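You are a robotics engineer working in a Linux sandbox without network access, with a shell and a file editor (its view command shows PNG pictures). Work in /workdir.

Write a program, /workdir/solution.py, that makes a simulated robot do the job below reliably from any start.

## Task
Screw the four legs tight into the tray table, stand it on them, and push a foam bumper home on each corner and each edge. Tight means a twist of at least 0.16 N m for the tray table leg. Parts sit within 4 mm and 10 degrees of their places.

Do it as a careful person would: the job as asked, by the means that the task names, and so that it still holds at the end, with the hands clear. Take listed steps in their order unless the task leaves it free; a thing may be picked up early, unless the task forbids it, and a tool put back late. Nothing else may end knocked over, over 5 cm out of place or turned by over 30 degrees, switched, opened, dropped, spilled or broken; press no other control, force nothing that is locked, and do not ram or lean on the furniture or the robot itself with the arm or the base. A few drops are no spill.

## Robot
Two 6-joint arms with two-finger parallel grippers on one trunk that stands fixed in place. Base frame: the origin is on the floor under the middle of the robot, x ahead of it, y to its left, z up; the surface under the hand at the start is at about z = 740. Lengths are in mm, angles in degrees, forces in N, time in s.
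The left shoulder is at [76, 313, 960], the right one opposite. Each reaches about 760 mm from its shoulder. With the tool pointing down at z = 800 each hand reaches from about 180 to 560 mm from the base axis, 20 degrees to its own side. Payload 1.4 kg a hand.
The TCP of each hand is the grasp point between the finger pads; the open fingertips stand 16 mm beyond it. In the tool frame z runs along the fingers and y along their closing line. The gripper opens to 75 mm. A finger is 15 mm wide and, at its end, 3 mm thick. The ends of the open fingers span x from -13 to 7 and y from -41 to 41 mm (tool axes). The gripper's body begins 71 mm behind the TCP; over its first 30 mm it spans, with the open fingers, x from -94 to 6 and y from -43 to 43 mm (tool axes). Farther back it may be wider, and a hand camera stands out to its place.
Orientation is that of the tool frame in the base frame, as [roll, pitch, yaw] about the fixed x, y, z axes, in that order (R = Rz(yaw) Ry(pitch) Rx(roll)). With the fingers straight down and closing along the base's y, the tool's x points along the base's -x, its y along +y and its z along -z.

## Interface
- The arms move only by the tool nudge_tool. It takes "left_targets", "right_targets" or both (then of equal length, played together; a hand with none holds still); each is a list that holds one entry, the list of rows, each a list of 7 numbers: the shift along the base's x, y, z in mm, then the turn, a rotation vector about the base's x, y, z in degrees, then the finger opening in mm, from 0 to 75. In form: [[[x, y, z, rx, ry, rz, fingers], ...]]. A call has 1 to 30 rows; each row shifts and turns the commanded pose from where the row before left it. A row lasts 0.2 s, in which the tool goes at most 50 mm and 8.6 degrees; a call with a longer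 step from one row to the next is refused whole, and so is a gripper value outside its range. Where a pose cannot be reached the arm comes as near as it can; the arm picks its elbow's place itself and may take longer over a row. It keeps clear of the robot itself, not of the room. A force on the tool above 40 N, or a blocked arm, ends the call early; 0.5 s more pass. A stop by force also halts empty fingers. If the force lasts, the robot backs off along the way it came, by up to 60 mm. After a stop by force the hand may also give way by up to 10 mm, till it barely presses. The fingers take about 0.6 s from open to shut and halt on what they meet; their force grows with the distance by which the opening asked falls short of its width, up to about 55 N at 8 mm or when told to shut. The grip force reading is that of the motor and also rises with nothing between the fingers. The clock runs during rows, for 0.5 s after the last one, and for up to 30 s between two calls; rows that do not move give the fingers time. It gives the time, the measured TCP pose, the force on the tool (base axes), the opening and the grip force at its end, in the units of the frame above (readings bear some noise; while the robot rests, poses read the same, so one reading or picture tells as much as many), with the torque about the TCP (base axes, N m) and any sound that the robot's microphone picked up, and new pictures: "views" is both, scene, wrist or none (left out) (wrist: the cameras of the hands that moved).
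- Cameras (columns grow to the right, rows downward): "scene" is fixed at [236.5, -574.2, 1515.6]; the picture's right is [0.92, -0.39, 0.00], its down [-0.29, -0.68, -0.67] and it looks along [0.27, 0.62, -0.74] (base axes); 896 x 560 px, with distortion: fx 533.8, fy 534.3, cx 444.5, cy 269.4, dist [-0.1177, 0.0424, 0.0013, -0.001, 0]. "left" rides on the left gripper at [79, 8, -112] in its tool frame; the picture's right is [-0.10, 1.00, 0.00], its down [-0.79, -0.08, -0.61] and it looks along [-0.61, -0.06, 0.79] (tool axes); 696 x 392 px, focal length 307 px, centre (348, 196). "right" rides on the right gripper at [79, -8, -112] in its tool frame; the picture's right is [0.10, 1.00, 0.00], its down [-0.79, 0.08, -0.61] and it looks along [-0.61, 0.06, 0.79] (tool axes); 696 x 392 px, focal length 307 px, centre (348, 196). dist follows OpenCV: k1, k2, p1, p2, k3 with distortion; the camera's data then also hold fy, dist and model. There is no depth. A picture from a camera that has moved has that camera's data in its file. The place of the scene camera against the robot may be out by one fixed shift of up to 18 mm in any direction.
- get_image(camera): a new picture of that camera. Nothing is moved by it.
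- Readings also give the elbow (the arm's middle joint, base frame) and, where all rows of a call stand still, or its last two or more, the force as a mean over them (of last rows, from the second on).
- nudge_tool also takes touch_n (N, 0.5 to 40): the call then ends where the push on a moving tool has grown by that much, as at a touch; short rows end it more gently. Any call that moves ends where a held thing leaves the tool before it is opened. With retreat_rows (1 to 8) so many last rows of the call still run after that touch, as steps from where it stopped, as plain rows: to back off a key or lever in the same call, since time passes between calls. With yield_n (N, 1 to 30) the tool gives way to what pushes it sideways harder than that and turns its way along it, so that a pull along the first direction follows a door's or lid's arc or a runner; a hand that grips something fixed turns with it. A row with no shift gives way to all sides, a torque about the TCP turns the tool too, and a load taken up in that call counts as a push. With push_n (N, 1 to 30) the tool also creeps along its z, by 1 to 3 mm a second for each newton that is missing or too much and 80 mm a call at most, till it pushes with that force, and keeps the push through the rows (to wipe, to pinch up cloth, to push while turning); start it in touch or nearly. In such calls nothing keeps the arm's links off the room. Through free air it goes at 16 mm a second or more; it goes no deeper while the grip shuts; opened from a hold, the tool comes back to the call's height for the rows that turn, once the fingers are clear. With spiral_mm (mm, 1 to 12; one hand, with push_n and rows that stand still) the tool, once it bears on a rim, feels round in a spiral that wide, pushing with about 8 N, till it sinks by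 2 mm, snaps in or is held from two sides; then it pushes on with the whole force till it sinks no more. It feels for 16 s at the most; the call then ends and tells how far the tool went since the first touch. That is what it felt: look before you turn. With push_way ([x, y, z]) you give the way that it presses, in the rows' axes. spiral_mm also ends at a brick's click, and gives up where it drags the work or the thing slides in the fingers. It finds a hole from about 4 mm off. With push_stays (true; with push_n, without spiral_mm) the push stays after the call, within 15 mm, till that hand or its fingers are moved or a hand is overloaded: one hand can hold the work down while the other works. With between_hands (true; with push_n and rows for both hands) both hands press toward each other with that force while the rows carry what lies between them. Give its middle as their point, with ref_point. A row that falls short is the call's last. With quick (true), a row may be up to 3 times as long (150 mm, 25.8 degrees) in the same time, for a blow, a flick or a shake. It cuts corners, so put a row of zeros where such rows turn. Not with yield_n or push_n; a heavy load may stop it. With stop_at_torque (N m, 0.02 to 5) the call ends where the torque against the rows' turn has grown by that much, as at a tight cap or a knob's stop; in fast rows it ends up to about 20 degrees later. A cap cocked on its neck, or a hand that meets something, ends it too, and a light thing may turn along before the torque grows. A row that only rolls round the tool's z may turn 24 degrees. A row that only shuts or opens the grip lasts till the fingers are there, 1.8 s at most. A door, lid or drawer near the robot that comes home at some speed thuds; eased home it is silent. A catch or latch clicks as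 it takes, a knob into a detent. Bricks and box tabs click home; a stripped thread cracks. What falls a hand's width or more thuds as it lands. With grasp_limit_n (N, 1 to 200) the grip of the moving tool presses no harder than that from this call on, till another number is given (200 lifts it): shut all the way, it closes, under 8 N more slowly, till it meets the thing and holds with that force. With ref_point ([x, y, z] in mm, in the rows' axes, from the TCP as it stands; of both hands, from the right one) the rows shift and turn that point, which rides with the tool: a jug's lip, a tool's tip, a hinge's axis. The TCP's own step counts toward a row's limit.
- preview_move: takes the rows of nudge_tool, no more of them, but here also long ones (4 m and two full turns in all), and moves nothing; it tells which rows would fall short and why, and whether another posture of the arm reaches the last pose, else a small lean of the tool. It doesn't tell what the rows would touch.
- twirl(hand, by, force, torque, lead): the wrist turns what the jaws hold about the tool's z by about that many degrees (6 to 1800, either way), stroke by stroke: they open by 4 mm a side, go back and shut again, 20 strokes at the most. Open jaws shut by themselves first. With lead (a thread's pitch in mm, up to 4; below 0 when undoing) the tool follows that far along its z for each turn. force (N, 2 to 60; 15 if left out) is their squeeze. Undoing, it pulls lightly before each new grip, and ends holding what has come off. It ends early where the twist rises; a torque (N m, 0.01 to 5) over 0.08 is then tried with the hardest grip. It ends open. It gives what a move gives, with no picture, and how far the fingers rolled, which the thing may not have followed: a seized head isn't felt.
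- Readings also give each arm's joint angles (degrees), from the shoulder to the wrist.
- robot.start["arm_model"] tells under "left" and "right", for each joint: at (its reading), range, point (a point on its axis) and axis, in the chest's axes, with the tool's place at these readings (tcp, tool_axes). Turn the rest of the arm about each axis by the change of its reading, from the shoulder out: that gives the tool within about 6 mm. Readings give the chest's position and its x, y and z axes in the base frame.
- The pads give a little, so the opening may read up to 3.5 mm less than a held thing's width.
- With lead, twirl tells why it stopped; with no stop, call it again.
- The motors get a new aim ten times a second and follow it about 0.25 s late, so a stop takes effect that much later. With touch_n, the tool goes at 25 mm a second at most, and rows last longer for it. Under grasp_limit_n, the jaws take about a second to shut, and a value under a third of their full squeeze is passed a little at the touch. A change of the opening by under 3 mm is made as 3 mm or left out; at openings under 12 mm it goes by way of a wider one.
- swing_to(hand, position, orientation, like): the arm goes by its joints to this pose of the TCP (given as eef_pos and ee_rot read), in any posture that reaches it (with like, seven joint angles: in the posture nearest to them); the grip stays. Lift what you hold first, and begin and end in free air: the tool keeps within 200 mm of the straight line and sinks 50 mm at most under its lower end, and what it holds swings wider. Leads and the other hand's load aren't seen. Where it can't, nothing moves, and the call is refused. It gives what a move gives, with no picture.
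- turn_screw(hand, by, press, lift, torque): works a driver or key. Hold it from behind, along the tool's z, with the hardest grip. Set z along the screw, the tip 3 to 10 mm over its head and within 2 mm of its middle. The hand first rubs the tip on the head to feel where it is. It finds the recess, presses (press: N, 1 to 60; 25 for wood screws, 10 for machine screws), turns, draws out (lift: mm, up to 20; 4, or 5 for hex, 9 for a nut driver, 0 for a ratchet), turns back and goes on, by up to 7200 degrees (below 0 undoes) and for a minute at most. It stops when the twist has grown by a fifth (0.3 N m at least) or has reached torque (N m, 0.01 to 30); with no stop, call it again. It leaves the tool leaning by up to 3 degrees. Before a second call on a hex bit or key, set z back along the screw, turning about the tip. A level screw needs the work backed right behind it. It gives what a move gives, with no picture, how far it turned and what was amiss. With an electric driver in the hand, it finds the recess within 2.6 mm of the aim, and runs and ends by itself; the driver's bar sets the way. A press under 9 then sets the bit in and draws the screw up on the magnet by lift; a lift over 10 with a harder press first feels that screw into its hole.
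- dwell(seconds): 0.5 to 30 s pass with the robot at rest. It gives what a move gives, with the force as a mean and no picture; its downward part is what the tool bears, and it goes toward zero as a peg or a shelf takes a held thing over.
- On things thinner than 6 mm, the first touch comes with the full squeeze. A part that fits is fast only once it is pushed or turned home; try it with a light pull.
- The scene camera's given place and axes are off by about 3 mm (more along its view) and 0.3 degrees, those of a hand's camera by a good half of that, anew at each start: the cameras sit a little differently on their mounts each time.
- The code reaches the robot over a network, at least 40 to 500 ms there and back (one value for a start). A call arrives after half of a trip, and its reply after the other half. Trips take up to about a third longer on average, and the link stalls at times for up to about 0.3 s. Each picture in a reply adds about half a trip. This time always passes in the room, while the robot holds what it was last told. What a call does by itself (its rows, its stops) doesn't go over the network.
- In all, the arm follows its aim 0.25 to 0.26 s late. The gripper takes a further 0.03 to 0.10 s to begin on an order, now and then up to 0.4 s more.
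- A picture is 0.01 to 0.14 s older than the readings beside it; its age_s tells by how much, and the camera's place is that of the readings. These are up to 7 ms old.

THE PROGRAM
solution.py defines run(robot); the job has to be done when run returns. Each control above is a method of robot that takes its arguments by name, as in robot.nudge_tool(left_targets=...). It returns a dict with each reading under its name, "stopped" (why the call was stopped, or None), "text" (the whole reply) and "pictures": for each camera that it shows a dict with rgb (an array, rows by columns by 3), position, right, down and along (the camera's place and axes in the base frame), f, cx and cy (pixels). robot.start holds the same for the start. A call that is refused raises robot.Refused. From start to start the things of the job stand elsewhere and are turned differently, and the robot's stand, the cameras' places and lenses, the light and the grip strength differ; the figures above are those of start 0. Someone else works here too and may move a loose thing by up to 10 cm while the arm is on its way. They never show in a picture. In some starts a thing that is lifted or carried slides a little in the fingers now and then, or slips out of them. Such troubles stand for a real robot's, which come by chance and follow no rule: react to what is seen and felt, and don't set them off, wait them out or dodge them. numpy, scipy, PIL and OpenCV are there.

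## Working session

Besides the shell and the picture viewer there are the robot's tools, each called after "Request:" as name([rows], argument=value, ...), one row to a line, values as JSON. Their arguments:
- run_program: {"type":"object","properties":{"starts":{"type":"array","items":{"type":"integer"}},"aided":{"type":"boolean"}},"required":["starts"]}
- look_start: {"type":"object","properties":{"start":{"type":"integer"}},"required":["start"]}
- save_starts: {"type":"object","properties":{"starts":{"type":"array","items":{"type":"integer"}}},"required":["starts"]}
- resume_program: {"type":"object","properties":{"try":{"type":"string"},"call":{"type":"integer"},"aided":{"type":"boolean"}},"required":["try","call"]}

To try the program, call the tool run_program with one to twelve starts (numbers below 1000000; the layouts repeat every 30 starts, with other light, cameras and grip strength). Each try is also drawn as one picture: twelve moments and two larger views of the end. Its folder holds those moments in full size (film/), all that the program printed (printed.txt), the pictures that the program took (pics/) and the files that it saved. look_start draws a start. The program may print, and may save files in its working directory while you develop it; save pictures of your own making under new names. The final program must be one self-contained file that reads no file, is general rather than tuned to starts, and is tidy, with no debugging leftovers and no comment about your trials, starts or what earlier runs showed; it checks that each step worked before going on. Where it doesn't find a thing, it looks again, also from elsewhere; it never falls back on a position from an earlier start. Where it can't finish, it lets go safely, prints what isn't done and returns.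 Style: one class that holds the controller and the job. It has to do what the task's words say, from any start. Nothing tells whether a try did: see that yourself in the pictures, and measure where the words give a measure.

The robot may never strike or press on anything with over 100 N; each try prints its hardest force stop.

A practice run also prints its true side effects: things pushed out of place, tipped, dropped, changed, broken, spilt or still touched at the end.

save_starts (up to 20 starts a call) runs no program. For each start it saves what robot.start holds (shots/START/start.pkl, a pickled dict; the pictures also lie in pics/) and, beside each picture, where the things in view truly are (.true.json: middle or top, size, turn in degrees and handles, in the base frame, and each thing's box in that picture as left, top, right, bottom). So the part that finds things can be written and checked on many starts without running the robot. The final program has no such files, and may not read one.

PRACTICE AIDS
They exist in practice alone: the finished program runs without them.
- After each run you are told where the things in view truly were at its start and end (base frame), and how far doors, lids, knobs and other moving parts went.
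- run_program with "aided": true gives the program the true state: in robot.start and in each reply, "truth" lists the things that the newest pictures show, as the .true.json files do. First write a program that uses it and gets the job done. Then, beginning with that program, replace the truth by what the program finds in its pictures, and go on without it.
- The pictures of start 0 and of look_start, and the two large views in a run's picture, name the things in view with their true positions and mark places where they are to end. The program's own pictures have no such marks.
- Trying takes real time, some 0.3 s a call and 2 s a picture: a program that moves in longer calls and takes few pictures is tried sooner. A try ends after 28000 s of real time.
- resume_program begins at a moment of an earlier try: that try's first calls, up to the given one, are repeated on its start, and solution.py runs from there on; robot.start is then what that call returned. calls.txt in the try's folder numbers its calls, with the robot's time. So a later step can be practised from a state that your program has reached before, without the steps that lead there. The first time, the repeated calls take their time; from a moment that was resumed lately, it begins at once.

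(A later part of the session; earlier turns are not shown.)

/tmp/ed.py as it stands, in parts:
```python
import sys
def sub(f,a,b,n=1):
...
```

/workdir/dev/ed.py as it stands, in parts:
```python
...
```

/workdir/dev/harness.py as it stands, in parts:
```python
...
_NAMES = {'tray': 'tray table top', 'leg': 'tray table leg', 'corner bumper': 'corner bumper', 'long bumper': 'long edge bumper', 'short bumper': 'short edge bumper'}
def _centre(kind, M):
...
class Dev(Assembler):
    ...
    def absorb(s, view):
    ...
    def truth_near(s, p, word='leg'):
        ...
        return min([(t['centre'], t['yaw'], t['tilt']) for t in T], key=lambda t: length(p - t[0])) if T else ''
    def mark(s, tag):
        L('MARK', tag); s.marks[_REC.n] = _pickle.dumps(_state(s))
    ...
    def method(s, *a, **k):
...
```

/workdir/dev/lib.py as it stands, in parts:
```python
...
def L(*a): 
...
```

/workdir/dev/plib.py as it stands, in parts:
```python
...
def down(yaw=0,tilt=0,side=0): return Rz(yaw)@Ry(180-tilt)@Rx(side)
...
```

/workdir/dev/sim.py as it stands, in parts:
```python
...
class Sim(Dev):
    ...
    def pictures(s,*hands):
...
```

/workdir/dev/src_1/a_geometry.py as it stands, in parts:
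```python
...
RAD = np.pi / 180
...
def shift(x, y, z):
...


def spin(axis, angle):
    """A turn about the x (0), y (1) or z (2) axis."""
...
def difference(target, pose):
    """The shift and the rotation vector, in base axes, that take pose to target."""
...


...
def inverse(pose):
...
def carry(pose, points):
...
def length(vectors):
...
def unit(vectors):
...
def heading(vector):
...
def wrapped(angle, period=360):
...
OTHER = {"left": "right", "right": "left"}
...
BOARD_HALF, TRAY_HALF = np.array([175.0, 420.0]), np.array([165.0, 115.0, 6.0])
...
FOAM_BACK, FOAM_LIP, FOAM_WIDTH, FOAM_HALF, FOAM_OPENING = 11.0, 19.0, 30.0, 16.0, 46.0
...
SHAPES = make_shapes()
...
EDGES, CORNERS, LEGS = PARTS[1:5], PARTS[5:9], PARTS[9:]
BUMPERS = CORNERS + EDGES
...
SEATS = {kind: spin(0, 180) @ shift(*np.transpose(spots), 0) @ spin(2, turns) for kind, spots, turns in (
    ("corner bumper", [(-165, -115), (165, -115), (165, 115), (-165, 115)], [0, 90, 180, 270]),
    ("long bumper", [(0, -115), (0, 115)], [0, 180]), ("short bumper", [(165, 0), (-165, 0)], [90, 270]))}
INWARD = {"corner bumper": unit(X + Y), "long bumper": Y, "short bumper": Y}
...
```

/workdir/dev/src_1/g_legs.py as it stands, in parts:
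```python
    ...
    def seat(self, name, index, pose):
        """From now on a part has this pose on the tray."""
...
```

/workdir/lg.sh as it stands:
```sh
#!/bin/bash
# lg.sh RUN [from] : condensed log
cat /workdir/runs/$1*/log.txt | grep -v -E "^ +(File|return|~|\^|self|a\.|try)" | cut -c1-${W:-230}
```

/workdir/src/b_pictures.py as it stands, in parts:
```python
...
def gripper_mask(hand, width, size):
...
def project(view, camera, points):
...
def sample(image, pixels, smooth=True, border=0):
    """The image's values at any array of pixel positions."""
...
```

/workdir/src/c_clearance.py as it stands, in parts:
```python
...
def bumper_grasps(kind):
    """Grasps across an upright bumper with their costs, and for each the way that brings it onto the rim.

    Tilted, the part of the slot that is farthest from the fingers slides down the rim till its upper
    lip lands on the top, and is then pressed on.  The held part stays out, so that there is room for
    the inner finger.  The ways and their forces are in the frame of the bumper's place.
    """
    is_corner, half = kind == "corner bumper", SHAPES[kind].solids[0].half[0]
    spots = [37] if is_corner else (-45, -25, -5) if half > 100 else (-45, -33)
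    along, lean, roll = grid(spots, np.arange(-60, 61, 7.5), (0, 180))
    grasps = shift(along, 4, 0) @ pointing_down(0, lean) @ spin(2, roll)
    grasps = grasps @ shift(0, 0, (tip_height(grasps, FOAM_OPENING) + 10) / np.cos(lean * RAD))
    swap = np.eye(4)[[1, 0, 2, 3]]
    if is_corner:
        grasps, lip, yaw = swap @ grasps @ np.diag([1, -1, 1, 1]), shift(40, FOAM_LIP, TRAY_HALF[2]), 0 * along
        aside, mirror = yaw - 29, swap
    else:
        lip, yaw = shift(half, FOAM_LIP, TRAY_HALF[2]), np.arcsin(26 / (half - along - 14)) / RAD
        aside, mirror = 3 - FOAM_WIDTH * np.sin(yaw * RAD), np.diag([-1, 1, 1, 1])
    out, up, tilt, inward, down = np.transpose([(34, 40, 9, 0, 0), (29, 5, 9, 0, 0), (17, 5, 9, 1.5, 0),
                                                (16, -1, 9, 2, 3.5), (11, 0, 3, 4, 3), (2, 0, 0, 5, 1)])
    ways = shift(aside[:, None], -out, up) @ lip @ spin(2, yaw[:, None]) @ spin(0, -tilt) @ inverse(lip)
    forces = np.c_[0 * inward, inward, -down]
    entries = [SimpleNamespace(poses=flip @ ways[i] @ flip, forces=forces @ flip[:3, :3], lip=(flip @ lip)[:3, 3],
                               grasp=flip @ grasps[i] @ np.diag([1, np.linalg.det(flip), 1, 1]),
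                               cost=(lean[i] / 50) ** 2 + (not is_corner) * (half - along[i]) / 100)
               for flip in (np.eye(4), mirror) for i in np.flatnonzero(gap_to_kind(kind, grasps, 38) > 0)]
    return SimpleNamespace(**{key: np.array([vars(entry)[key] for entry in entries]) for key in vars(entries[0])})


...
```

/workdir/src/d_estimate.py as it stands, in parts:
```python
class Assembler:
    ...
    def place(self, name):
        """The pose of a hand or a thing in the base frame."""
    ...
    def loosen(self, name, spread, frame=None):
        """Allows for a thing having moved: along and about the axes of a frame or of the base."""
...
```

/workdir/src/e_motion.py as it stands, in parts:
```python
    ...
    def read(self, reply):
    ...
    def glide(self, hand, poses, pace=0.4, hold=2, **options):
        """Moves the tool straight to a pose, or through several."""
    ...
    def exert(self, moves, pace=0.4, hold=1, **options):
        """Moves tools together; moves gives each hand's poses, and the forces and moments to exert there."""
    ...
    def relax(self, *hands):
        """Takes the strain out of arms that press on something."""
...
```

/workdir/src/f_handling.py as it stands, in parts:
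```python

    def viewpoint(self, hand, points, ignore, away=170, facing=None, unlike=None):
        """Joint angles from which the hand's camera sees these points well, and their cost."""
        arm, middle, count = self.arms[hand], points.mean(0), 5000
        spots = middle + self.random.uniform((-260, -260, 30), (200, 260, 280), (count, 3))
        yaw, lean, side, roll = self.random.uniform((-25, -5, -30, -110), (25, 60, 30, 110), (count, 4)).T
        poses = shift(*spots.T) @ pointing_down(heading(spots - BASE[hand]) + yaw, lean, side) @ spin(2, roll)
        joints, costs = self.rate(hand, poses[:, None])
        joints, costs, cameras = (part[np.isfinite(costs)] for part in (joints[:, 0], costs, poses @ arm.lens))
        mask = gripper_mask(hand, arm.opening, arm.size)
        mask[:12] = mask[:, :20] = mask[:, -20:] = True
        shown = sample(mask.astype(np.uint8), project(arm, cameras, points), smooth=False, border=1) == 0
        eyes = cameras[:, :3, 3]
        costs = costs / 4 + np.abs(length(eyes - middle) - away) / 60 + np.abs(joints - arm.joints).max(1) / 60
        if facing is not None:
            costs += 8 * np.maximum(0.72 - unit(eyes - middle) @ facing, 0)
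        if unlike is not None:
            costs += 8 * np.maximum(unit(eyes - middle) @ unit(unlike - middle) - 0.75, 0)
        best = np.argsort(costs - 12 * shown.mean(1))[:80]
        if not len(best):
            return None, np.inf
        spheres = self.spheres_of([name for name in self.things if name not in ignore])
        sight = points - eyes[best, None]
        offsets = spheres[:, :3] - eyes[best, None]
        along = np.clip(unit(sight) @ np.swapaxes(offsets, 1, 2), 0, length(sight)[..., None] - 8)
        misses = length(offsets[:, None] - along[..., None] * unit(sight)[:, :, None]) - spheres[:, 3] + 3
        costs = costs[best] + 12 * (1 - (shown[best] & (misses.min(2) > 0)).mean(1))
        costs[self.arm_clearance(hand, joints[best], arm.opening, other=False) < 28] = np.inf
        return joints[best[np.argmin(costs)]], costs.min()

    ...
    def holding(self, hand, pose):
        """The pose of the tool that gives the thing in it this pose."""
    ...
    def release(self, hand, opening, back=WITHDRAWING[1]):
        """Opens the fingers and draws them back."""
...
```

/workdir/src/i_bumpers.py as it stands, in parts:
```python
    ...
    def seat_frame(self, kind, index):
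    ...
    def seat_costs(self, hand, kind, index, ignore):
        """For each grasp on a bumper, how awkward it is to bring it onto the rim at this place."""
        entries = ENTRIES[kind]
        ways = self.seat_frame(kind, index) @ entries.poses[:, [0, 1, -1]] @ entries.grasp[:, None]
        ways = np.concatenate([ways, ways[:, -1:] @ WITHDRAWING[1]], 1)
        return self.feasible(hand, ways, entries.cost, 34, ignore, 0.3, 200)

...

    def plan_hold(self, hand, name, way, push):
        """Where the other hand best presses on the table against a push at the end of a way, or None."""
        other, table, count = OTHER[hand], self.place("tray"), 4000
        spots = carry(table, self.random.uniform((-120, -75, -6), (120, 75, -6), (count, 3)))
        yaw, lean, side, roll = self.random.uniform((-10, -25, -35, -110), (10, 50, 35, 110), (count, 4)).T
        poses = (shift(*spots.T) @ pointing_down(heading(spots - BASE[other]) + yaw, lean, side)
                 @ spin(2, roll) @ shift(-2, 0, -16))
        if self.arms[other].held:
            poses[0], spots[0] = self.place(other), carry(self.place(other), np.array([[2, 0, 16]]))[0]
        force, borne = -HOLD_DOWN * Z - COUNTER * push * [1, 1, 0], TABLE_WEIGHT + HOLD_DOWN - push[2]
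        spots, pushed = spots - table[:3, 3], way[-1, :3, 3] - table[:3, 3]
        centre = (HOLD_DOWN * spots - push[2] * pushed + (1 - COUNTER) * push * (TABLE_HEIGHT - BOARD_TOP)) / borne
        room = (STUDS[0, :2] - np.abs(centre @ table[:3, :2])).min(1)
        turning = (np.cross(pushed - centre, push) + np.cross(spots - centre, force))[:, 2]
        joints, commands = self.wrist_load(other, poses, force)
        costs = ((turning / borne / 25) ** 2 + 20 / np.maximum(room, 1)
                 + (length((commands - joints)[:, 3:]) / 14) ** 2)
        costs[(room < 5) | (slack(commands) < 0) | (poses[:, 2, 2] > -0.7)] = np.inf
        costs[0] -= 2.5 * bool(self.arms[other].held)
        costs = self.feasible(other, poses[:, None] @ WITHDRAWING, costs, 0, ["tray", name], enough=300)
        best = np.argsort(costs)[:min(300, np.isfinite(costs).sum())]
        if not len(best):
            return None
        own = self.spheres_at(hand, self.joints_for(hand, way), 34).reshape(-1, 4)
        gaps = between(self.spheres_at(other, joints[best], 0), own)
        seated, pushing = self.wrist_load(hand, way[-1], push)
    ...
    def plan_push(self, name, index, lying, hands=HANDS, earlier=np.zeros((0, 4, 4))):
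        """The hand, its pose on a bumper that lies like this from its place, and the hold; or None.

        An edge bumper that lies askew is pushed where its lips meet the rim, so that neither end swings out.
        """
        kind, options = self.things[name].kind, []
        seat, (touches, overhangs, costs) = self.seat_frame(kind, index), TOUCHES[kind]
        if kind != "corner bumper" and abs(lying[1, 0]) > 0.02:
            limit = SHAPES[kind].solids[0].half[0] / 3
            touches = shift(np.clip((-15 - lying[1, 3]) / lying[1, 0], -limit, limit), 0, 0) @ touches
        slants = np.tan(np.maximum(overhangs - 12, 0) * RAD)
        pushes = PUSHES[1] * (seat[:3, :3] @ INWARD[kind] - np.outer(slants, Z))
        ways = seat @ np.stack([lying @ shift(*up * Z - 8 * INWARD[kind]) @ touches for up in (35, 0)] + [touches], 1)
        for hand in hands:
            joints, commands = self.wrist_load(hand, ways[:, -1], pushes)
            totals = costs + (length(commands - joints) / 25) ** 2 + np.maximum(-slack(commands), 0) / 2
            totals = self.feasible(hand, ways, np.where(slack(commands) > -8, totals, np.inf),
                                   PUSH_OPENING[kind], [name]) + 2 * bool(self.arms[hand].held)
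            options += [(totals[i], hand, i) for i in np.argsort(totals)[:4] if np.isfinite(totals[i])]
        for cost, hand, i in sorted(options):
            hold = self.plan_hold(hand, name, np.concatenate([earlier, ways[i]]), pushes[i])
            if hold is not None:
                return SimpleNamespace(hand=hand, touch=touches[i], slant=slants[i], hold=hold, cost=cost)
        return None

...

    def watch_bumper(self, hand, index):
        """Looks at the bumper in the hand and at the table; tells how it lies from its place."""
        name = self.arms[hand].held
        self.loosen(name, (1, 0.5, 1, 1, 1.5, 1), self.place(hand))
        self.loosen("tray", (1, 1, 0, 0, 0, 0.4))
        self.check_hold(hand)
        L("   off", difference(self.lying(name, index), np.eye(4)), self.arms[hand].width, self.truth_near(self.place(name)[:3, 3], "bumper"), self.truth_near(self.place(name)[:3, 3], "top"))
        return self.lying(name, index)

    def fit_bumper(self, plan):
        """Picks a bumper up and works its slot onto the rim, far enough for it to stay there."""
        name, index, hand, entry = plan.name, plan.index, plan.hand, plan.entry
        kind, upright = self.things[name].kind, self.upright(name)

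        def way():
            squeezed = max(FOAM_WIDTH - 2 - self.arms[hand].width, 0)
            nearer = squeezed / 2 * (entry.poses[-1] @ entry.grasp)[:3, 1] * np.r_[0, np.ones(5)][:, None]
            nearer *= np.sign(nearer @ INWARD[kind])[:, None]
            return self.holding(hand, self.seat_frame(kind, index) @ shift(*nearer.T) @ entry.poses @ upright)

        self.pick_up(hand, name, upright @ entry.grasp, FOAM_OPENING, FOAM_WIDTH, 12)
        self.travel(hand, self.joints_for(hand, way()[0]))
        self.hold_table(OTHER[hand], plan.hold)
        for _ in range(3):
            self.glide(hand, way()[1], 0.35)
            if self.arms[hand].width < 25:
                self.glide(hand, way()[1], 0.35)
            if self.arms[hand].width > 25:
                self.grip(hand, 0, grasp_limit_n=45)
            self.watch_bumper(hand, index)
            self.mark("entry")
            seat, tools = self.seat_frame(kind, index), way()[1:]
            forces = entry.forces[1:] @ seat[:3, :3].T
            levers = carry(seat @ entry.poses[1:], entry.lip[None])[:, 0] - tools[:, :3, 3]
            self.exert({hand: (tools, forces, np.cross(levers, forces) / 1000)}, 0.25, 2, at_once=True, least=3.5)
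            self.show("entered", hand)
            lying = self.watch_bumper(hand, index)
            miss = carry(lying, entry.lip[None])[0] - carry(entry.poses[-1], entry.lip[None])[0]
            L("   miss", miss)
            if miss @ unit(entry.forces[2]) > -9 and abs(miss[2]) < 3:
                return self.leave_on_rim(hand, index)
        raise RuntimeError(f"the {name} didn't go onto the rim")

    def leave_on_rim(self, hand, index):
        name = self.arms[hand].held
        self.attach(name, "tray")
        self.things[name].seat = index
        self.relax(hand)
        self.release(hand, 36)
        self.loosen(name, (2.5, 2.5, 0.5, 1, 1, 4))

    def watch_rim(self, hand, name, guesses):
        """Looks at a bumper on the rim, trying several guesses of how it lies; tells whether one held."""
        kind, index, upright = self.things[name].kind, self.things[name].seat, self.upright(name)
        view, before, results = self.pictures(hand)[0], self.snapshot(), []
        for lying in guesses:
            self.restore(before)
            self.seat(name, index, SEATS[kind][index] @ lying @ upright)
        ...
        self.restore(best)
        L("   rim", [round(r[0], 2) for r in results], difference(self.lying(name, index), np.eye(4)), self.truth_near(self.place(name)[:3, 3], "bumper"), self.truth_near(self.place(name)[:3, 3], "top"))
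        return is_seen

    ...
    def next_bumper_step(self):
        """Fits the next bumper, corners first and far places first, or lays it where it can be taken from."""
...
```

```bash
cd /workdir; python3 - <<'E'
exec(open('/workdir/dev/ed.py').read())
sub('src/c_clearance.py','''    the inner finger.  The ways and their forces are in the frame of the bumper's place.
''','''    the inner finger.  An edge bumper's end goes on well short of the corner bumper and then slides
    up to it.  The ways and their forces are in the frame of the bumper's place.
''')
s=open('src/c_clearance.py').read()
a=s.index("    swap = np.eye(4)[[1, 0, 2, 3]]");b=s.index("    entries = [SimpleNamespace(poses=flip")
s=s[:a]+'''    # Each step: along, out, up, tilt, share of the yaw; then the forces along, inward and down.
    if is_corner:
        mirror, lip, yaw = np.eye(4)[[1, 0, 2, 3]], shift(40, FOAM_LIP, TRAY_HALF[2]), 0 * along
        grasps = mirror @ grasps @ np.diag([1, -1, 1, 1])
        steps = [(-29, 34, 40, 9, 0, 0, 0, 0), (-27, 24, 5, 9, 0, 0, 0, 0), (-29, 17, 5, 9, 0, 0, 1.5, 0),
                 (-29, 16, -1, 9, 0, 0, 2, 3.5), (-29, 11, 0, 3, 0, 0, 4, 3), (-29, 2, 0, 0, 0, 0, 5, 1)]
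    else:
        mirror, lip = np.diag([-1, 1, 1, 1]), shift(half, FOAM_LIP, TRAY_HALF[2])
        yaw = np.arcsin(26 / (half - along - 14)) / RAD
        steps = [(0, 36, 40, 9, 0, 0, 0, 0), (0, 34, 3, 9, 0, 0, 0, 0), (-13, 25, 5, 9, 1, 0, 0, 0),
                 (-13, 17, 5, 9, 1, 0, 1, 0), (-13, 16, -1, 9, 1, 0, 1.5, 2.5), (-13, 11, 0, 3, 1, 0, 2.5, 2),
                 (-13, 2, 0, 0, 1, 0, 3, 0.5), (-3, 2, 0, 0, 1, 5, 2, 0)]
    steps = np.array(steps, float)
    aside, out, up, tilt, askew = steps.T[:5]
    ways = shift(aside, -out, up) @ lip @ spin(2, np.outer(yaw, askew)) @ spin(0, -tilt) @ inverse(lip)
    forces = steps[:, 5:] * [1, 1, -1]
'''+s[b:]
open('src/c_clearance.py','w').write(s)
sub('src/i_bumpers.py','''        def way():
            squeezed = max(FOAM_WIDTH - 2 - self.arms[hand].width, 0)
            nearer = squeezed / 2 * (entry.poses[-1] @ entry.grasp)[:3, 1] * np.r_[0, np.ones(5)][:, None]
            nearer *= np.sign(nearer @ INWARD[kind])[:, None]
            return self.holding(hand, self.seat_frame(kind, index) @ shift(*nearer.T) @ entry.poses @ upright)
''','''        def way():
            return self.holding(hand, self.seat_frame(kind, index) @ entry.poses @ upright)
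''')
sub('src/i_bumpers.py','''            if self.arms[hand].width < 25:
                self.glide(hand, way()[1], 0.35)
''','''            if self.arms[hand].width < 25:
                self.watch_bumper(hand, index)
                self.glide(hand, way()[1], 0.35)
''')
sub('src/i_bumpers.py','''            self.exert({hand: (tools, forces, np.cross(levers, forces) / 1000)}, 0.25, 2, at_once=True, least=3.5)
''','''            self.exert({hand: (tools, forces, np.cross(levers, forces) / 1000)}, 0.25, 2, least=4)
''')
sub('src/i_bumpers.py','''            if miss @ unit(entry.forces[2]) > -9 and abs(miss[2]) < 3:''','''            if miss @ unit(entry.forces[3] * [1, 1, 0]) > -9 and abs(miss[2]) < 3:''')
sub('src/i_bumpers.py',"entries.poses[:, [0, 1, -1]] @","entries.poses[:, [0, 1, -2, -1]] @")
E
grep -n "MARK" runs/042_start22/log.txt | tail -8
cat > dev/m_b5.py <<'E'
def main(a):
    for i in range(8):
        if a.done>=set(BUMPERS): break
        a.mark('step');a.next_bumper_step()
        if max(a.pushes[n] for n in EDGES)>=3: break
    L('tray',a.place('tray')[:3,3],heading(a.place('tray')[:3,0]),a.done)
E
timeout 500 python3 dev/sim.py m_b5 042_start22:387 -v 2>&1 | grep -E "fitting|pushing|==|Error" | cut -c1-200; cat build.py
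```

```text
12:[376 1182] MARK push_home corner bumper 3
21:[387 1212] MARK step
23:[387 1212] MARK fit_bumper 
24:[387 1212] MARK pick_up right long bumper 1 12
29:[400 1254] MARK entry
37:[405 1268] MARK entry
45:[410 1281] MARK entry
68:[412 1288] MARK end
  pushing long bumper 1 0 None
  fitting 0 [500.9  -6. ] long bumper 1 right 4.3 at [40.1  4.   6.4] [ 0.6  0.  -0.8] q [ 30.  53.  50.  48. -26. -39.] hold [365. -12. 903.]
  pushing long bumper 1 0 right 3.2 at [-37.7 -21.7   6.1] [ 0.4 -0.2 -0.9] slant 0.05 q [ 22.  47.  62.  47. -15.  26.] hold [364. -13. 903.]
  fitting 1 [270.9  -4. ] None
  fitting 0 [387.3 160. ] None
  fitting 1 [ 384.5 -170. ] short bumper 1 right 2.4 at [33.   4.   5.6] [-0.  0. -1.] q [12. 29. 88. 62.  2. 34.] hold [362.  19. 905.]
  pushing short bumper 1 1 right 1.6 at [-19.1 -22.4  11.5] [ 0.   0.5 -0.9] slant 0.0 q [ 11.   8. 115.  49. -28. -73.] hold [361.  17. 905.]
  fitting 1 [270.9  -4. ] None
  fitting 0 [387.3 160. ] None
  fitting 1 [270.9  -4. ] None
  fitting 0 [387.3 160. ] short bumper 2 left 2.5 at [33.8  4.   6.3] [-0.1  0.  -1. ] q [-22.  12. 110.  44.   1.  -2.] hold [398. -33. 904.]
  pushing short bumper 2 0 left 1.7 at [-17.5 -22.   12.6] [ 0.   0.3 -1. ] slant 0.0 q [ -6.  16. 109.  48.  16. -95.] hold [397. -32. 904.]
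  fitting 1 [270.9  -4. ] None
RuntimeError: no bumper can be brought to its place
== 042_start22:387 calls 85 pics 16 t 201 cpu 11
"""build.py [final | MAIN [run call]]"""
import sys,glob,pickle,zlib,base64
src=''.join(open(f).read() for f in sorted(glob.glob('/workdir/src/[a-y]_*.py')))
if sys.argv[1]=='final': src+=open('/workdir/src/z_run.py').read()
else:
    src+=open('/workdir/dev/harness.py').read()+open(f'/workdir/dev/{sys.argv[1]}.py').read()
    if len(sys.argv)>2:
        n=int(sys.argv[3]);m=pickle.load(open(f'/workdir/runs/{sys.argv[2]}/trace.pkl','rb'))['marks'][n]
        src+=f'\nRESUME=({n},{base64.b64encode(zlib.compress(m))!r})\n'
compile(src,'solution.py','exec');open('/workdir/solution.py','w').write(src);print(len(src.split('\n')),'lines')
```

```bash
cd /workdir; python3 build.py m_b5 042_start22 387
```

```text
2523 lines
```

Request:
resume_program(try="042_start22", call=387, aided=true)

```text
start 22: the program ran to its end; ended at 1305 s after 29 calls; force stops 0; side effects: tray top is still touched; tray strip3 is still touched; picture: runs/043_start22/film.png
truly, at the start (base frame, mm): tray table top middle [360.0, 10.0, 760.0], turned -90.0 degrees; tray table leg middle [498.0, 287.0, 761.0], turned 95.0 degrees; tray table leg middle [468.0, 377.0, 761.0], turned -96.0 degrees; tray table leg middle [446.0, 215.0, 811.0], turned 16.0 degrees; tray table leg middle [507.0, 191.0, 762.0], turned -177.0 degrees; corner bumper middle [321.0, 244.0, 762.0], turned 45.0 degrees; corner bumper middle [321.0, 344.0, 762.0], turned 45.0 degrees; corner bumper middle [231.0, 244.0, 762.0], turned 45.0 degrees; corner bumper middle [231.0, 344.0, 762.0], turned 45.0 degrees; long edge bumper middle [360.0, -211.0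, 762.0], turned 0.0 degrees; short edge bumper middle [280.0, -336.0, 762.0], turned 0.0 degrees; long edge bumper middle [360.0, -273.0, 762.0], turned 0.0 degrees; short edge bumper middle [440.0, -336.0, 762.0], turned 0.0 degrees; work board middle [360.0, 10.0, 743.0], turned -90.0 degrees; tray table leaflet middle [710.0, 101.0, 873.0], turned -87.0 degrees
truly, at the end (base frame, mm): tray table top middle [386.0, -12.0, 876.0], turned -91.0 degrees; tray table leg middle [456.0, 103.0, 811.0], turned -74.0 degrees; tray table leg middle [322.0, 106.0, 811.0], turned 105.0 degrees; tray table leg middle [316.0, -128.0, 811.0], turned -54.0 degrees; corner bumper middle [491.0, 136.0, 884.0], turned 134.0 degrees; corner bumper middle [281.0, -161.0, 884.0], turned -46.0 degrees; corner bumper middle [484.0, -166.0, 884.0], turned 44.0 degrees; corner bumper middle [288.0, 141.0, 884.0], turned -136.0 degrees; long edge bumper middle [359.0, -210.0, 762.0], turned 0.0 degrees; short edge bumper middle [279.0, -335.0, 762.0], turned 0.0 degrees; long edge bumper middle [518.0, -13.0, 884.0], turned 79.0 degrees; work board middle [359.0, 10.0, 743.0], turned -90.0 degrees; tray table leaflet middle [710.0, 101.0, 873.0], turned -87.0 degrees
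Traceback (most recent call last):
  File "solution.py", line 2500, in run
    try: main(a)
         ~~~~^^^
  File "solution.py", line 2518, in main
    a.mark('step');a.next_bumper_step()
                   ~~~~~~~~~~~~~~~~~~^^
  File "solution.py", line 2393, in next_bumper_step
    return self.fit_bumper(plan)
           ~~~~~~~~~~~~~~~^^^^^^
  File "solution.py", line 2484, in method
    try: return getattr(Assembler, name)(s, *a, **k)
                ~~~~~~~~~~~~~~~~~~~~~~~~^^^^^^^^^^^^
  File "solution.py", line 2296, in fit_bumper
    raise RuntimeError(f"the {name} didn't go onto the rim")
RuntimeError: the long bumper 1 didn't go onto the rim

calls 416 time 1305.1 cpu 8 wall 151
```

```bash
cd /workdir; ./lg.sh 043 | cut -c1-230 | head -100
```

```text
[387 0] MARK step
[387 0]   pushing long bumper 1 0 None
[387 0]   fitting 0 [500.9  -6. ] long bumper 1 right 4.3 at [40.1  4.   6.4] [ 0.6  0.  -0.8] q [ 30.  53.  50.  48. -26. -39.] hold [365. -12. 903.]
[387 0] MARK fit_bumper 
[387 0] MARK pick_up right long bumper 1 12
[389 1222]   look right innov 1.9 0.08 try:261/0.54/0.51 sh2:152/0.64/0.37
[391 1228]   grip right 0 -> 21.6 10.1
[399 1254]   look right innov 0.9 0.35 try:317/0.76/0.59 lo1:467/0.99/0.99 lo1(array([ 0.3,  4. , -2. ]), 88.0, 81)
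[399 1254]    off [ -2.5 -36.1  -3.3 -11.2  -0.2  -1.3] 21.2 ([535.0, -22.0, 882.0], 88.0, 81) ([386.0, -12.0, 876.0], -91.0, 180)
[401 1258]   look right innov 0.2 0.05 try:324/0.73/0.53 lo1:459/0.98/0.98 lo1(array([ 1.2,  4.6, -2.8]), 89.0, 84)
[401 1258]    off [  2.1 -33.7   6.7  -9.2   0.2   0.3] 21.2 ([532.0, -19.0, 893.0], 89.0, 84) ([386.0, -12.0, 876.0], -91.0, 180)
[401 1258] MARK entry
[403 1268] entered right p [527.4  35.6 890.5] q [ 29.7  58.1  40.7  55.  -28.  -39. ] lag [-2.3 -2.   1.4  5.7  2.3  0.1] F [6.9, 9.2, 0.2] [-0.1, -0.11, 0.03] w 29.9
[404 1269]   look right innov 0.0 0.01 lo1:358/1.00/1.00 co1:45/0.77/0.55 lo1(array([ 1.4,  5.1, -1.8]), 81.0, 93)
[404 1269]    off [  5.5 -26.7  -3.1  -0.4  -0.8  -6.9] 29.9 ([520.0, -16.0, 884.0], 81.0, 93) ([386.0, -12.0, 876.0], -91.0, 180)
[404 1269]    miss [  5.6 -11.2  -4.9]
[406 1275]   grip right 0 -> 29.2 41.8
[407 1276]   look right innov 0.1 0.03 lo1:356/1.00/1.00 lo1(array([ 0.1,  6. , -1.5]), 87.0, 86)
[407 1276]    off [  9.5 -28.4  -0.7  -7.7  -0.4  -0.5] 29.2 ([522.0, -17.0, 886.0], 87.0, 86) ([386.0, -12.0, 876.0], -91.0, 180)
[407 1276] MARK entry
[409 1286] entered right p [540.5  31.4 899.9] q [ 29.1  54.6  46.3  49.  -26.9 -40.3] lag [-1.6 -2.   2.4  8.2  2.   3.2] F [8.9, 9.0, 0.4] [-0.07, -0.03, 0.56] w 29.2
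[410 1287]   look right innov 0.6 0.09 try:361/0.77/0.57 lo1:369/1.00/1.00 le2:83/0.05/0.13 lo1(array([ 1.3,  7.6, -1.2]), 80.0, 88)
[410 1287]    off [ -3.2 -42.5   6.9  -5.9  -1.8  -8.8] 29.2 ([533.0, -20.0, 892.0], 80.0, 88) ([386.0, -12.0, 876.0], -91.0, 180)
[410 1287]    miss [ -2.  -23.1   0.5]
[412 1292]   grip right 0 -> 29.2 41.5
[413 1293]   look right innov 0.8 0.21 lo1:353/1.00/1.00 le2:63/0.07/0.16 lo1(array([ 0.2,  8. , -1.2]), 88.0, 85)
[413 1293]    off [ -1.7 -36.4   3.3  -8.8   0.2  -0. ] 29.2 ([527.0, -19.0, 888.0], 88.0, 85) ([386.0, -12.0, 876.0], -91.0, 180)
[413 1293] MARK entry
[415 1304] entered right p [525.8  38.2 891.5] q [ 30.2  56.3  44.2  52.1 -27.2 -38.2] lag [-2.  -2.1  1.8  6.4  1.5  1.2] F [7.1, 8.6, 0.2] [-0.28, -0.13, 0.12] w 29.2
[416 1305]   look right innov 0.4 0.05 lo1:366/1.00/1.00 lo1(array([ 0.9,  6.6, -1.1]), 79.0, 92)
[416 1305]    off [  5.3 -26.5  -1.3  -2.3  -0.4  -9.1] 29.2 ([518.0, -13.0, 884.0], 79.0, 92) ([386.0, -12.0, 876.0], -91.0, 180)
[416 1305]    miss [ 6.7 -6.7 -3.2]
[416 1305] FAILED fit_bumper the long bumper 1 didn't go onto the rim
[416 1305] Traceback (most recent call last):
    raise RuntimeError(f"the {name} didn't go onto the rim")
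RuntimeError: the long bumper 1 didn't go onto the rim

[416 1305] MARK end
```

```bash
cd /workdir; python3 - <<'E'
exec(open('/workdir/dev/ed.py').read())
sub('src/c_clearance.py','''(-27, 24, 5, 9, 0, 0, 0, 0), (-29, 17, 5, 9, 0, 0, 1.5, 0),''','''(-27, 24, 6, 9, 0, 0, 0, 0), (-29, 17, 7, 9, 0, 0, 1.5, 0),''')
sub('src/c_clearance.py','''(0, 34, 3, 9, 0, 0, 0, 0), (-13, 25, 5, 9, 1, 0, 0, 0),
                 (-13, 17, 5, 9, 1, 0, 1, 0), (-13, 16, -1, 9, 1, 0, 1.5, 2.5), (-13, 11, 0, 3, 1, 0, 2.5, 2),''','''(0, 33, 5, 9, 0, 0, 0, 0), (-13, 25, 8, 9, 1, 0, 0, 0),
                 (-13, 17, 8, 9, 1, 0, 1, 0), (-13, 16, -2, 9, 1, 0, 1.5, 3), (-13, 11, -1, 3, 1, 0, 2.5, 2.5),''')
sub('src/f_handling.py','''        mask = gripper_mask(hand, arm.opening, arm.size)
        mask[:12] = mask[:, :20] = mask[:, -20:] = True
        shown = sample(mask.astype(np.uint8), project(arm, cameras, points), smooth=False, border=1) == 0
        eyes''','''        shown = self.in_sight(hand, cameras, points, arm.opening)
        eyes''')
sub('src/f_handling.py','''    def viewpoint(self''','''    def in_sight(self, hand, cameras, points, opening):
        """Which points the hand's camera has in its picture, beside the fingers, from each of these poses."""
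        mask = gripper_mask(hand, opening, self.arms[hand].size)
        mask[:12] = mask[:, :20] = mask[:, -20:] = True
        return sample(mask.astype(np.uint8), project(self.arms[hand], cameras, points), smooth=False, border=1) == 0

    def viewpoint(self''')
sub('src/i_bumpers.py','''    def plan_hold(self, hand, name, way, push):
        """Where the other hand best presses on the table against a push at the end of a way, or None."""''','''    def plan_hold(self, hand, name, way, push, watched):
        """Where the other hand best presses on the table against a push at the end of a way, or None."""''')
sub('src/i_bumpers.py','''        costs[(room < 5)''','''        costs -= 3 * self.in_sight(other, poses @ self.arms[other].lens, watched, 0).mean(1)
        costs[(room < 5)''')
sub('src/i_bumpers.py','''        for cost, hand, i in sorted(options):
            hold = self.plan_hold(hand, name, np.concatenate([earlier, ways[i]]), pushes[i])''','''        samples = SHAPES[kind].samples[::20, 0]
        on_rim = np.argsort(-carry(lying, samples) @ INWARD[kind] - 0.3 * length(samples))[:12]
        for cost, hand, i in sorted(options):
            hold = self.plan_hold(hand, name, np.concatenate([earlier, ways[i]]), pushes[i],
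                                  carry(seat @ lying, samples[on_rim]))''')
method('src/i_bumpers.py','watch_bumper','''
    def watch_bumper(self, hand, index):
        """Looks at the bumper in the hand from both hands; tells how it lies from its place."""
        name = self.arms[hand].held
        self.loosen(name, (1, 0.5, 1, 1, 1.5, 1), self.place(hand))
        self.loosen("tray", (1, 1, 0, 0, 0, 0.4))
        for view in self.pictures(hand, OTHER[hand]):
            self.absorb(view)
        if self.arms[hand].width < 3:
            raise RuntimeError(f"the {name} slipped out of the fingers")
        L("   off", difference(self.lying(name, index), np.eye(4)), self.true_lying(name, index), self.arms[hand].width)
        return self.lying(name, index)
''')
sub('src/i_bumpers.py',"> -9 and abs(miss[2]) < 3:","> -11 and abs(miss[2]) < 9:")
method('src/i_bumpers.py','leave_on_rim','''
    def leave_on_rim(self, hand, index):
        name = self.arms[hand].held
        lying, upright = self.lying(name, index), self.upright(name)
        self.relax(hand)
        self.seat(name, index, SEATS[self.things[name].kind][index]
                  @ shift(*lying[:2, 3], 0) @ spin(2, heading(lying[:3, 0])) @ upright)
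        self.release(hand, 36)
''')
sub('src/i_bumpers.py','''difference(self.lying(name, index), np.eye(4)), self.truth_near(self.place(name)[:3, 3], "bumper"), self.truth_near(self.place(name)[:3, 3], "top"))''','''difference(self.lying(name, index), np.eye(4)), self.true_lying(name, index))''')
sub('dev/harness.py','''    def mark(s, tag):''','''    def true_lying(s, name, index):
        kind = s.things[name].kind; b = s.truth_near(s.place(name)[:3, 3], _NAMES[kind]); t = s.truth_near(s.place(name)[:3, 3], 'top')
        if not b or not t: return b
        T = s.place('tray'); T = shift(*t[0][:2], 884) @ spin(2, heading(T[:3, 0]) + wrapped(t[1] - heading(T[:3, 0]), 180)) @ spin(0, 180); S = T @ SEATS[kind][index]
        yaw = wrapped(b[1] - heading(S[:3, 0]) - 45 * (kind == 'corner bumper'), 90 if kind == 'corner bumper' else 180)
        return 'true', carry(inverse(S), np.array([b[0]]))[0] - _centre(kind, spin(2, yaw)), round(yaw), b[2], t[0][:2], t[1]
    def mark(s, tag):''')
E
grep -n "def seat" -A12 src/g_legs.py; cat dev/simx.py; timeout 500 python3 dev/sim.py m_b5 042_start22:387 -v 2>&1 | grep -E "fitting|pushing|==|Error|line" | cut -c1-200
```

```text
85:    def seat(self, name, index, pose):
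86-        """From now on a part has this pose on the tray."""
87-        self.put(name, self.place("tray") @ pose, np.zeros(6))
88-        thing = self.things[name]
89-        thing.pose, thing.parent, thing.seat = pose, "tray", index
90-        self.loosen(name, (0.3, 0.3, 1.5, 0.3, 0.3, 0.3))
91-
92-    def twist_felt(self, hand):
93-        return self.reply[hand + "_ft_torque"][2]
94-
95-    def screw_in(self, hand, name):
96-        """Turns a leg down its stud, the last of it in small steps, till it bears well over the twist asked."""
97-        leg = self.things[name]
def _tw(s,hand): return 0.4*(s.things[s.arms[hand].held].turned>1440)
Sim.twist_felt=_tw
def _wr(s,hand,name,guesses):
    t=s.things[name];up=s.upright(name)
    if len(guesses)>3: s.seat(name,t.seat,SEATS[t.kind][t.seat]@up)
    s.look(hand);return True
Sim.watch_rim=_wr
def _ex(s,moves,*a,**k):
    if k.get('may_stop'): s.snaps+=1
    return Dev.exert(s,moves,*a,**k)
Sim.exert=_ex
  fitting 0 [500.9  -6. ] long bumper 1 right 3.8 at [21.1  4.   6.7] [ 0.5  0.  -0.9] q [ 30.  58.  40.  59. -20. -40.] hold [377. -11. 901.]
  pushing long bumper 1 0 right 2.9 at [-37.7 -21.6   6.6] [ 0.3 -0.2 -0.9] slant 0.05 q [24. 50. 54. 54. -7. 27.] hold [376. -12. 902.]
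  fitting 1 [270.9  -4. ] None
  fitting 0 [387.3 160. ] None
  fitting 1 [ 384.5 -170. ] short bumper 1 right 2.4 at [33.   4.   5.6] [-0.  0. -1.] q [12. 29. 88. 62.  2. 34.] hold [360.  57. 905.]
  pushing short bumper 1 1 right 1.6 at [-19.1 -22.4  11.5] [ 0.   0.5 -0.9] slant 0.0 q [ 11.   8. 115.  49. -28. -73.] hold [359.  56. 905.]
  fitting 1 [270.9  -4. ] None
  fitting 0 [387.3 160. ] None
  fitting 1 [270.9  -4. ] None
  fitting 0 [387.3 160. ] short bumper 2 left 2.5 at [33.8  4.   6.3] [-0.1  0.  -1. ] q [-22.  12. 110.  44.   1.  -2.] hold [387. -61. 906.]
  pushing short bumper 2 0 left 1.7 at [-17.5 -22.   12.6] [ 0.   0.3 -1. ] slant 0.0 q [ -6.  16. 109.  48.  16. -95.] hold [387. -60. 906.]
  fitting 1 [270.9  -4. ] None
  File "/workdir/dev/sim.py", line 42, in <module>
  File "<string>", line 4, in main
  File "<string>", line 2411, in next_bumper_step
RuntimeError: no bumper can be brought to its place
== 042_start22:387 calls 86 pics 22 t 207 cpu 8
```

```bash
cd /workdir; python3 build.py m_b5 042_start22 387
```

```text
2540 lines
```

Request:
resume_program(try="042_start22", call=387, aided=true)

```text
start 22: the program ran to its end; ended at 1305 s after 30 calls; force stops 0; side effects: tray top is still touched; picture: runs/044_start22/film.png
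truly, at the start (base frame, mm): tray table top middle [360.0, 10.0, 760.0], turned -90.0 degrees; tray table leg middle [498.0, 287.0, 761.0], turned 95.0 degrees; tray table leg middle [468.0, 377.0, 761.0], turned -96.0 degrees; tray table leg middle [446.0, 215.0, 811.0], turned 16.0 degrees; tray table leg middle [507.0, 191.0, 762.0], turned -177.0 degrees; corner bumper middle [321.0, 244.0, 762.0], turned 45.0 degrees; corner bumper middle [321.0, 344.0, 762.0], turned 45.0 degrees; corner bumper middle [231.0, 244.0, 762.0], turned 45.0 degrees; corner bumper middle [231.0, 344.0, 762.0], turned 45.0 degrees; long edge bumper middle [360.0, -211.0, 762.0], turned 0.0 degrees; short edge bumper middle [280.0, -336.0, 762.0], turned 0.0 degrees; long edge bumper middle [360.0, -273.0, 762.0], turned 0.0 degrees; short edge bumper middle [440.0, -336.0, 762.0], turned 0.0 degrees; work board middle [360.0, 10.0, 743.0], turned -90.0 degrees; tray table leaflet middle [710.0, 101.0, 873.0], turned -87.0 degrees
truly, at the end (base frame, mm): tray table top middle [387.0, -11.0, 876.0], turned -91.0 degrees; tray table leg middle [456.0, 104.0, 811.0], turned -74.0 degrees; tray table leg middle [322.0, 107.0, 811.0], turned 105.0 degrees; tray table leg middle [318.0, -127.0, 811.0], turned -54.0 degrees; corner bumper middle [491.0, 138.0, 884.0], turned 134.0 degrees; corner bumper middle [283.0, -161.0, 884.0], turned -46.0 degrees; corner bumper middle [485.0, -165.0, 884.0], turned 44.0 degrees; corner bumper middle [289.0, 142.0, 884.0], turned -136.0 degrees; long edge bumper middle [359.0, -210.0, 762.0], turned 0.0 degrees; short edge bumper middle [279.0, -335.0, 762.0], turned 0.0 degrees; long edge bumper middle [523.0, -15.0, 883.0], turned 76.0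 degrees; work board middle [359.0, 11.0, 743.0], turned -90.0 degrees; tray table leaflet middle [710.0, 101.0, 873.0], turned -87.0 degrees
(name)
    ~~~~~~~~~^^^^^^
  File "solution.py", line 2501, in method
    try: return getattr(Assembler, name)(s, *a, **k)
                ~~~~~~~~~~~~~~~~~~~~~~~~^^^^^^^^^^^^
  File "solution.py", line 1580, in find
    self.look_at(spot + block((-110, 0, 110), (-110, 0, 110), [15]), [name], away=300, unlike=eye)
    ~~~~~~~~~~~~^^^^^^^^^^^^^^^^^^^^^^^^^^^^^^^^^^^^^^^^^^^^^^^^^^^^^^^^^^^^^^^^^^^^^^^^^^^^^^^^^^
  File "solution.py", line 1559, in look_at
    self.travel(hand, options[hand][0], hold=2)
    ~~~~~~~~~~~^^^^^^^^^^^^^^^^^^^^^^^^^^^^^^^^
  File "solution.py", line 1459, in travel
    raise RuntimeError(f"the {hand} arm has no free way")
RuntimeError: the right arm has no free way

calls 417 time 1304.5 cpu 7 wall 158
```

```bash
cd /workdir; ./lg.sh 044 | cut -c1-230 | head -120
```

```text
[387 0] MARK step
[387 0]   fitting 0 [500.9  -6. ] long bumper 1 right 3.8 at [21.1  4.   6.7] [ 0.5  0.  -0.9] q [ 30.  58.  40.  59. -20. -40.] hold [377. -11. 901.]
[387 0] MARK fit_bumper 
[387 0] MARK pick_up right long bumper 1 12
[389 1219]   look right innov 1.7 0.09 sh2:237/0.74/0.49
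[391 1224]   grip right 0 -> 24.5 3.3
[399 1250]   look right innov 0.9 0.29 try:293/0.48/0.19! lo1:477/0.99/0.99 lo1(array([ 0.5,  3.9, -2.4]), 88.0, 81)
[399 1250]   look left innov 0.0 0.0 bod:494/0.00/0.02 lo1:295/0.59/0.53 lo2:82/0.00/0.10! sh1:114/0.00/0.06! lo1(array([ 0.5,  3.9, -2.4]), 88.0, 81)
[399 1250]    off [ -1.2 -35.2  -0.8 -10.6  -0.   -0.5] ('true', array([ -7.5, -35.2,   1. ]), -1, 81, [387.0, -12.0], -91.0) 21.2
[401 1255]   look right innov 0.0 0.0 bod:281/0.00/0.02 lo1:471/1.00/1.00 lo1(array([ 1. ,  5. , -2.6]), 89.0, 83)
[401 1255]   look left innov 0.6 0.13 bod:490/0.00/0.02 lo1:300/0.99/0.96 lo1(array([ -0.7, -10.8,  -7.3]), 89.0, 83)
[401 1255]    off [-13.7 -32.5   5.3 -10.6   1.3   0.9] ('true', array([ -5.5, -33.1,  12. ]), 0, 83, [387.0, -12.0], -91.0) 21.2
[401 1255] MARK entry
[403 1268] entered right p [533.4  14.4 907.3] q [ 28.8  67.9  16.3  73.4 -23.5 -38.6] lag [-0.7  0.8 -0.3  8.3  4.6  0.6] F [1.6, 5.4, 0.6] [0.02, -0.06, 0.14] w 21.6
[404 1269]   look right innov 0.0 0.0 bod:314/0.00/0.02 lo1:355/0.82/0.37 lo1(array([-4.6, -9.7, -5.6]), 82.0, 93)
[404 1269]   look left innov 0.1 0.02 bod:495/0.00/0.02 lo1:326/0.69/0.66 lo1(array([ 1.9, -8.6, -7.3]), 82.0, 93)
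[404 1269]    off [ -9.  -31.1   6.4   2.4  -0.8  -6.7] ('true', array([ -4. , -29.1,  14. ]), -7, 93, [387.0, -11.0], -91.0) 21.6
[404 1269]    miss [ -9.1 -16.2   5.9]
[406 1276]   look right innov 0.0 0.0 bod:292/0.00/0.02 lo1:357/0.85/0.46 lo1(array([  3. , -10.1,  -8.1]), 84.0, 82)
[406 1276]   look left innov 0.1 0.01 bod:495/0.00/0.02 lo1:295/0.89/0.82 lo1(array([  2.6, -15.6,  -8.1]), 84.0, 82)
[406 1276]    off [ -8.5 -32.6   2.5 -11.5  -0.4   0.7] ('true', array([  3.1, -29.9,  10. ]), -5, 82, [387.0, -11.0], -91.0) 21.2
[408 1280]   grip right 0 -> 29.5 43.1
[409 1282]   look right innov 0.3 0.04 bod:287/0.00/0.02 lo1:363/0.85/0.79 lo1(array([ 0.4,  2.7, -1.2]), 83.0, 85)
[409 1282]   look left innov 1.0 0.35 bod:492/0.00/0.02 lo1:291/1.00/1.00 lo1(array([-1.4, -6. , -2.6]), 83.0, 85)
[409 1282]    off [  7.7 -31.4  15.7  -6.3   0.4  -5.6] ('true', array([ 10.1, -32.8,  18. ]), -6, 85, [387.0, -11.0], -91.0) 29.5
[409 1282] MARK entry
[411 1293] entered right p [528.6  14.8 889.9] q [ 29.8  58.8  37.4  60.2 -21.  -37.4] lag [-1.6 -2.   1.6  4.6  2.3 -0.1] F [6.9, 7.7, 1.0] [0.05, -0.07, 0.03] w 29.2
[412 1294]   look right innov 0.1 0.03 bod:289/0.00/0.02 lo1:373/1.00/1.00 lo1(array([-1.2, -4.2, -1.2]), 76.0, 91)
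[412 1294]   look left innov 2.1 0.62 bod:491/0.17/0.03 lo1:351/0.43/0.26 lo1(array([ 0. , -2.1, -0.6]), 76.0, 91)
[412 1294]    off [ -1.1 -24.7  -1.7  -0.2  -0.3 -12.7] ('true', array([ -1.5, -24.9,  -1. ]), -13, 91, [387.0, -12.0], -91.0) 29.2
[412 1294]    miss [ 2.8  1.7 -2.5]
[414 1299] MARK step
[414 1299] MARK find tray
[417 1304]   look right innov 0.0 0.0 bod:392/0.00/0.02
[417 1304]     cand tray 0.71 -229 [598.2 248.1 754.8] [ 0. -0.  1.] [-0.9 -0.3  0. ] 358/0.11
[417 1304]     cand tray 0.71 -346 [599.5 236.3 755.2] [ 0. -0.  1.] [ 0.9  0.3 -0. ] 518/0.07
[417 1304]     cand tray 0.71 -574 [551.5 -24.4 754.8] [ 0. -0.  1.] [-0.8 -0.6  0. ] 455/0.03 303/0.00
[417 1304]   search tray False
[417 1304] FAILED find the right arm has no free way
[417 1304] Traceback (most recent call last):
    raise RuntimeError(f"the {hand} arm has no free way")
RuntimeError: the right arm has no free way

[417 1304] MARK end
```

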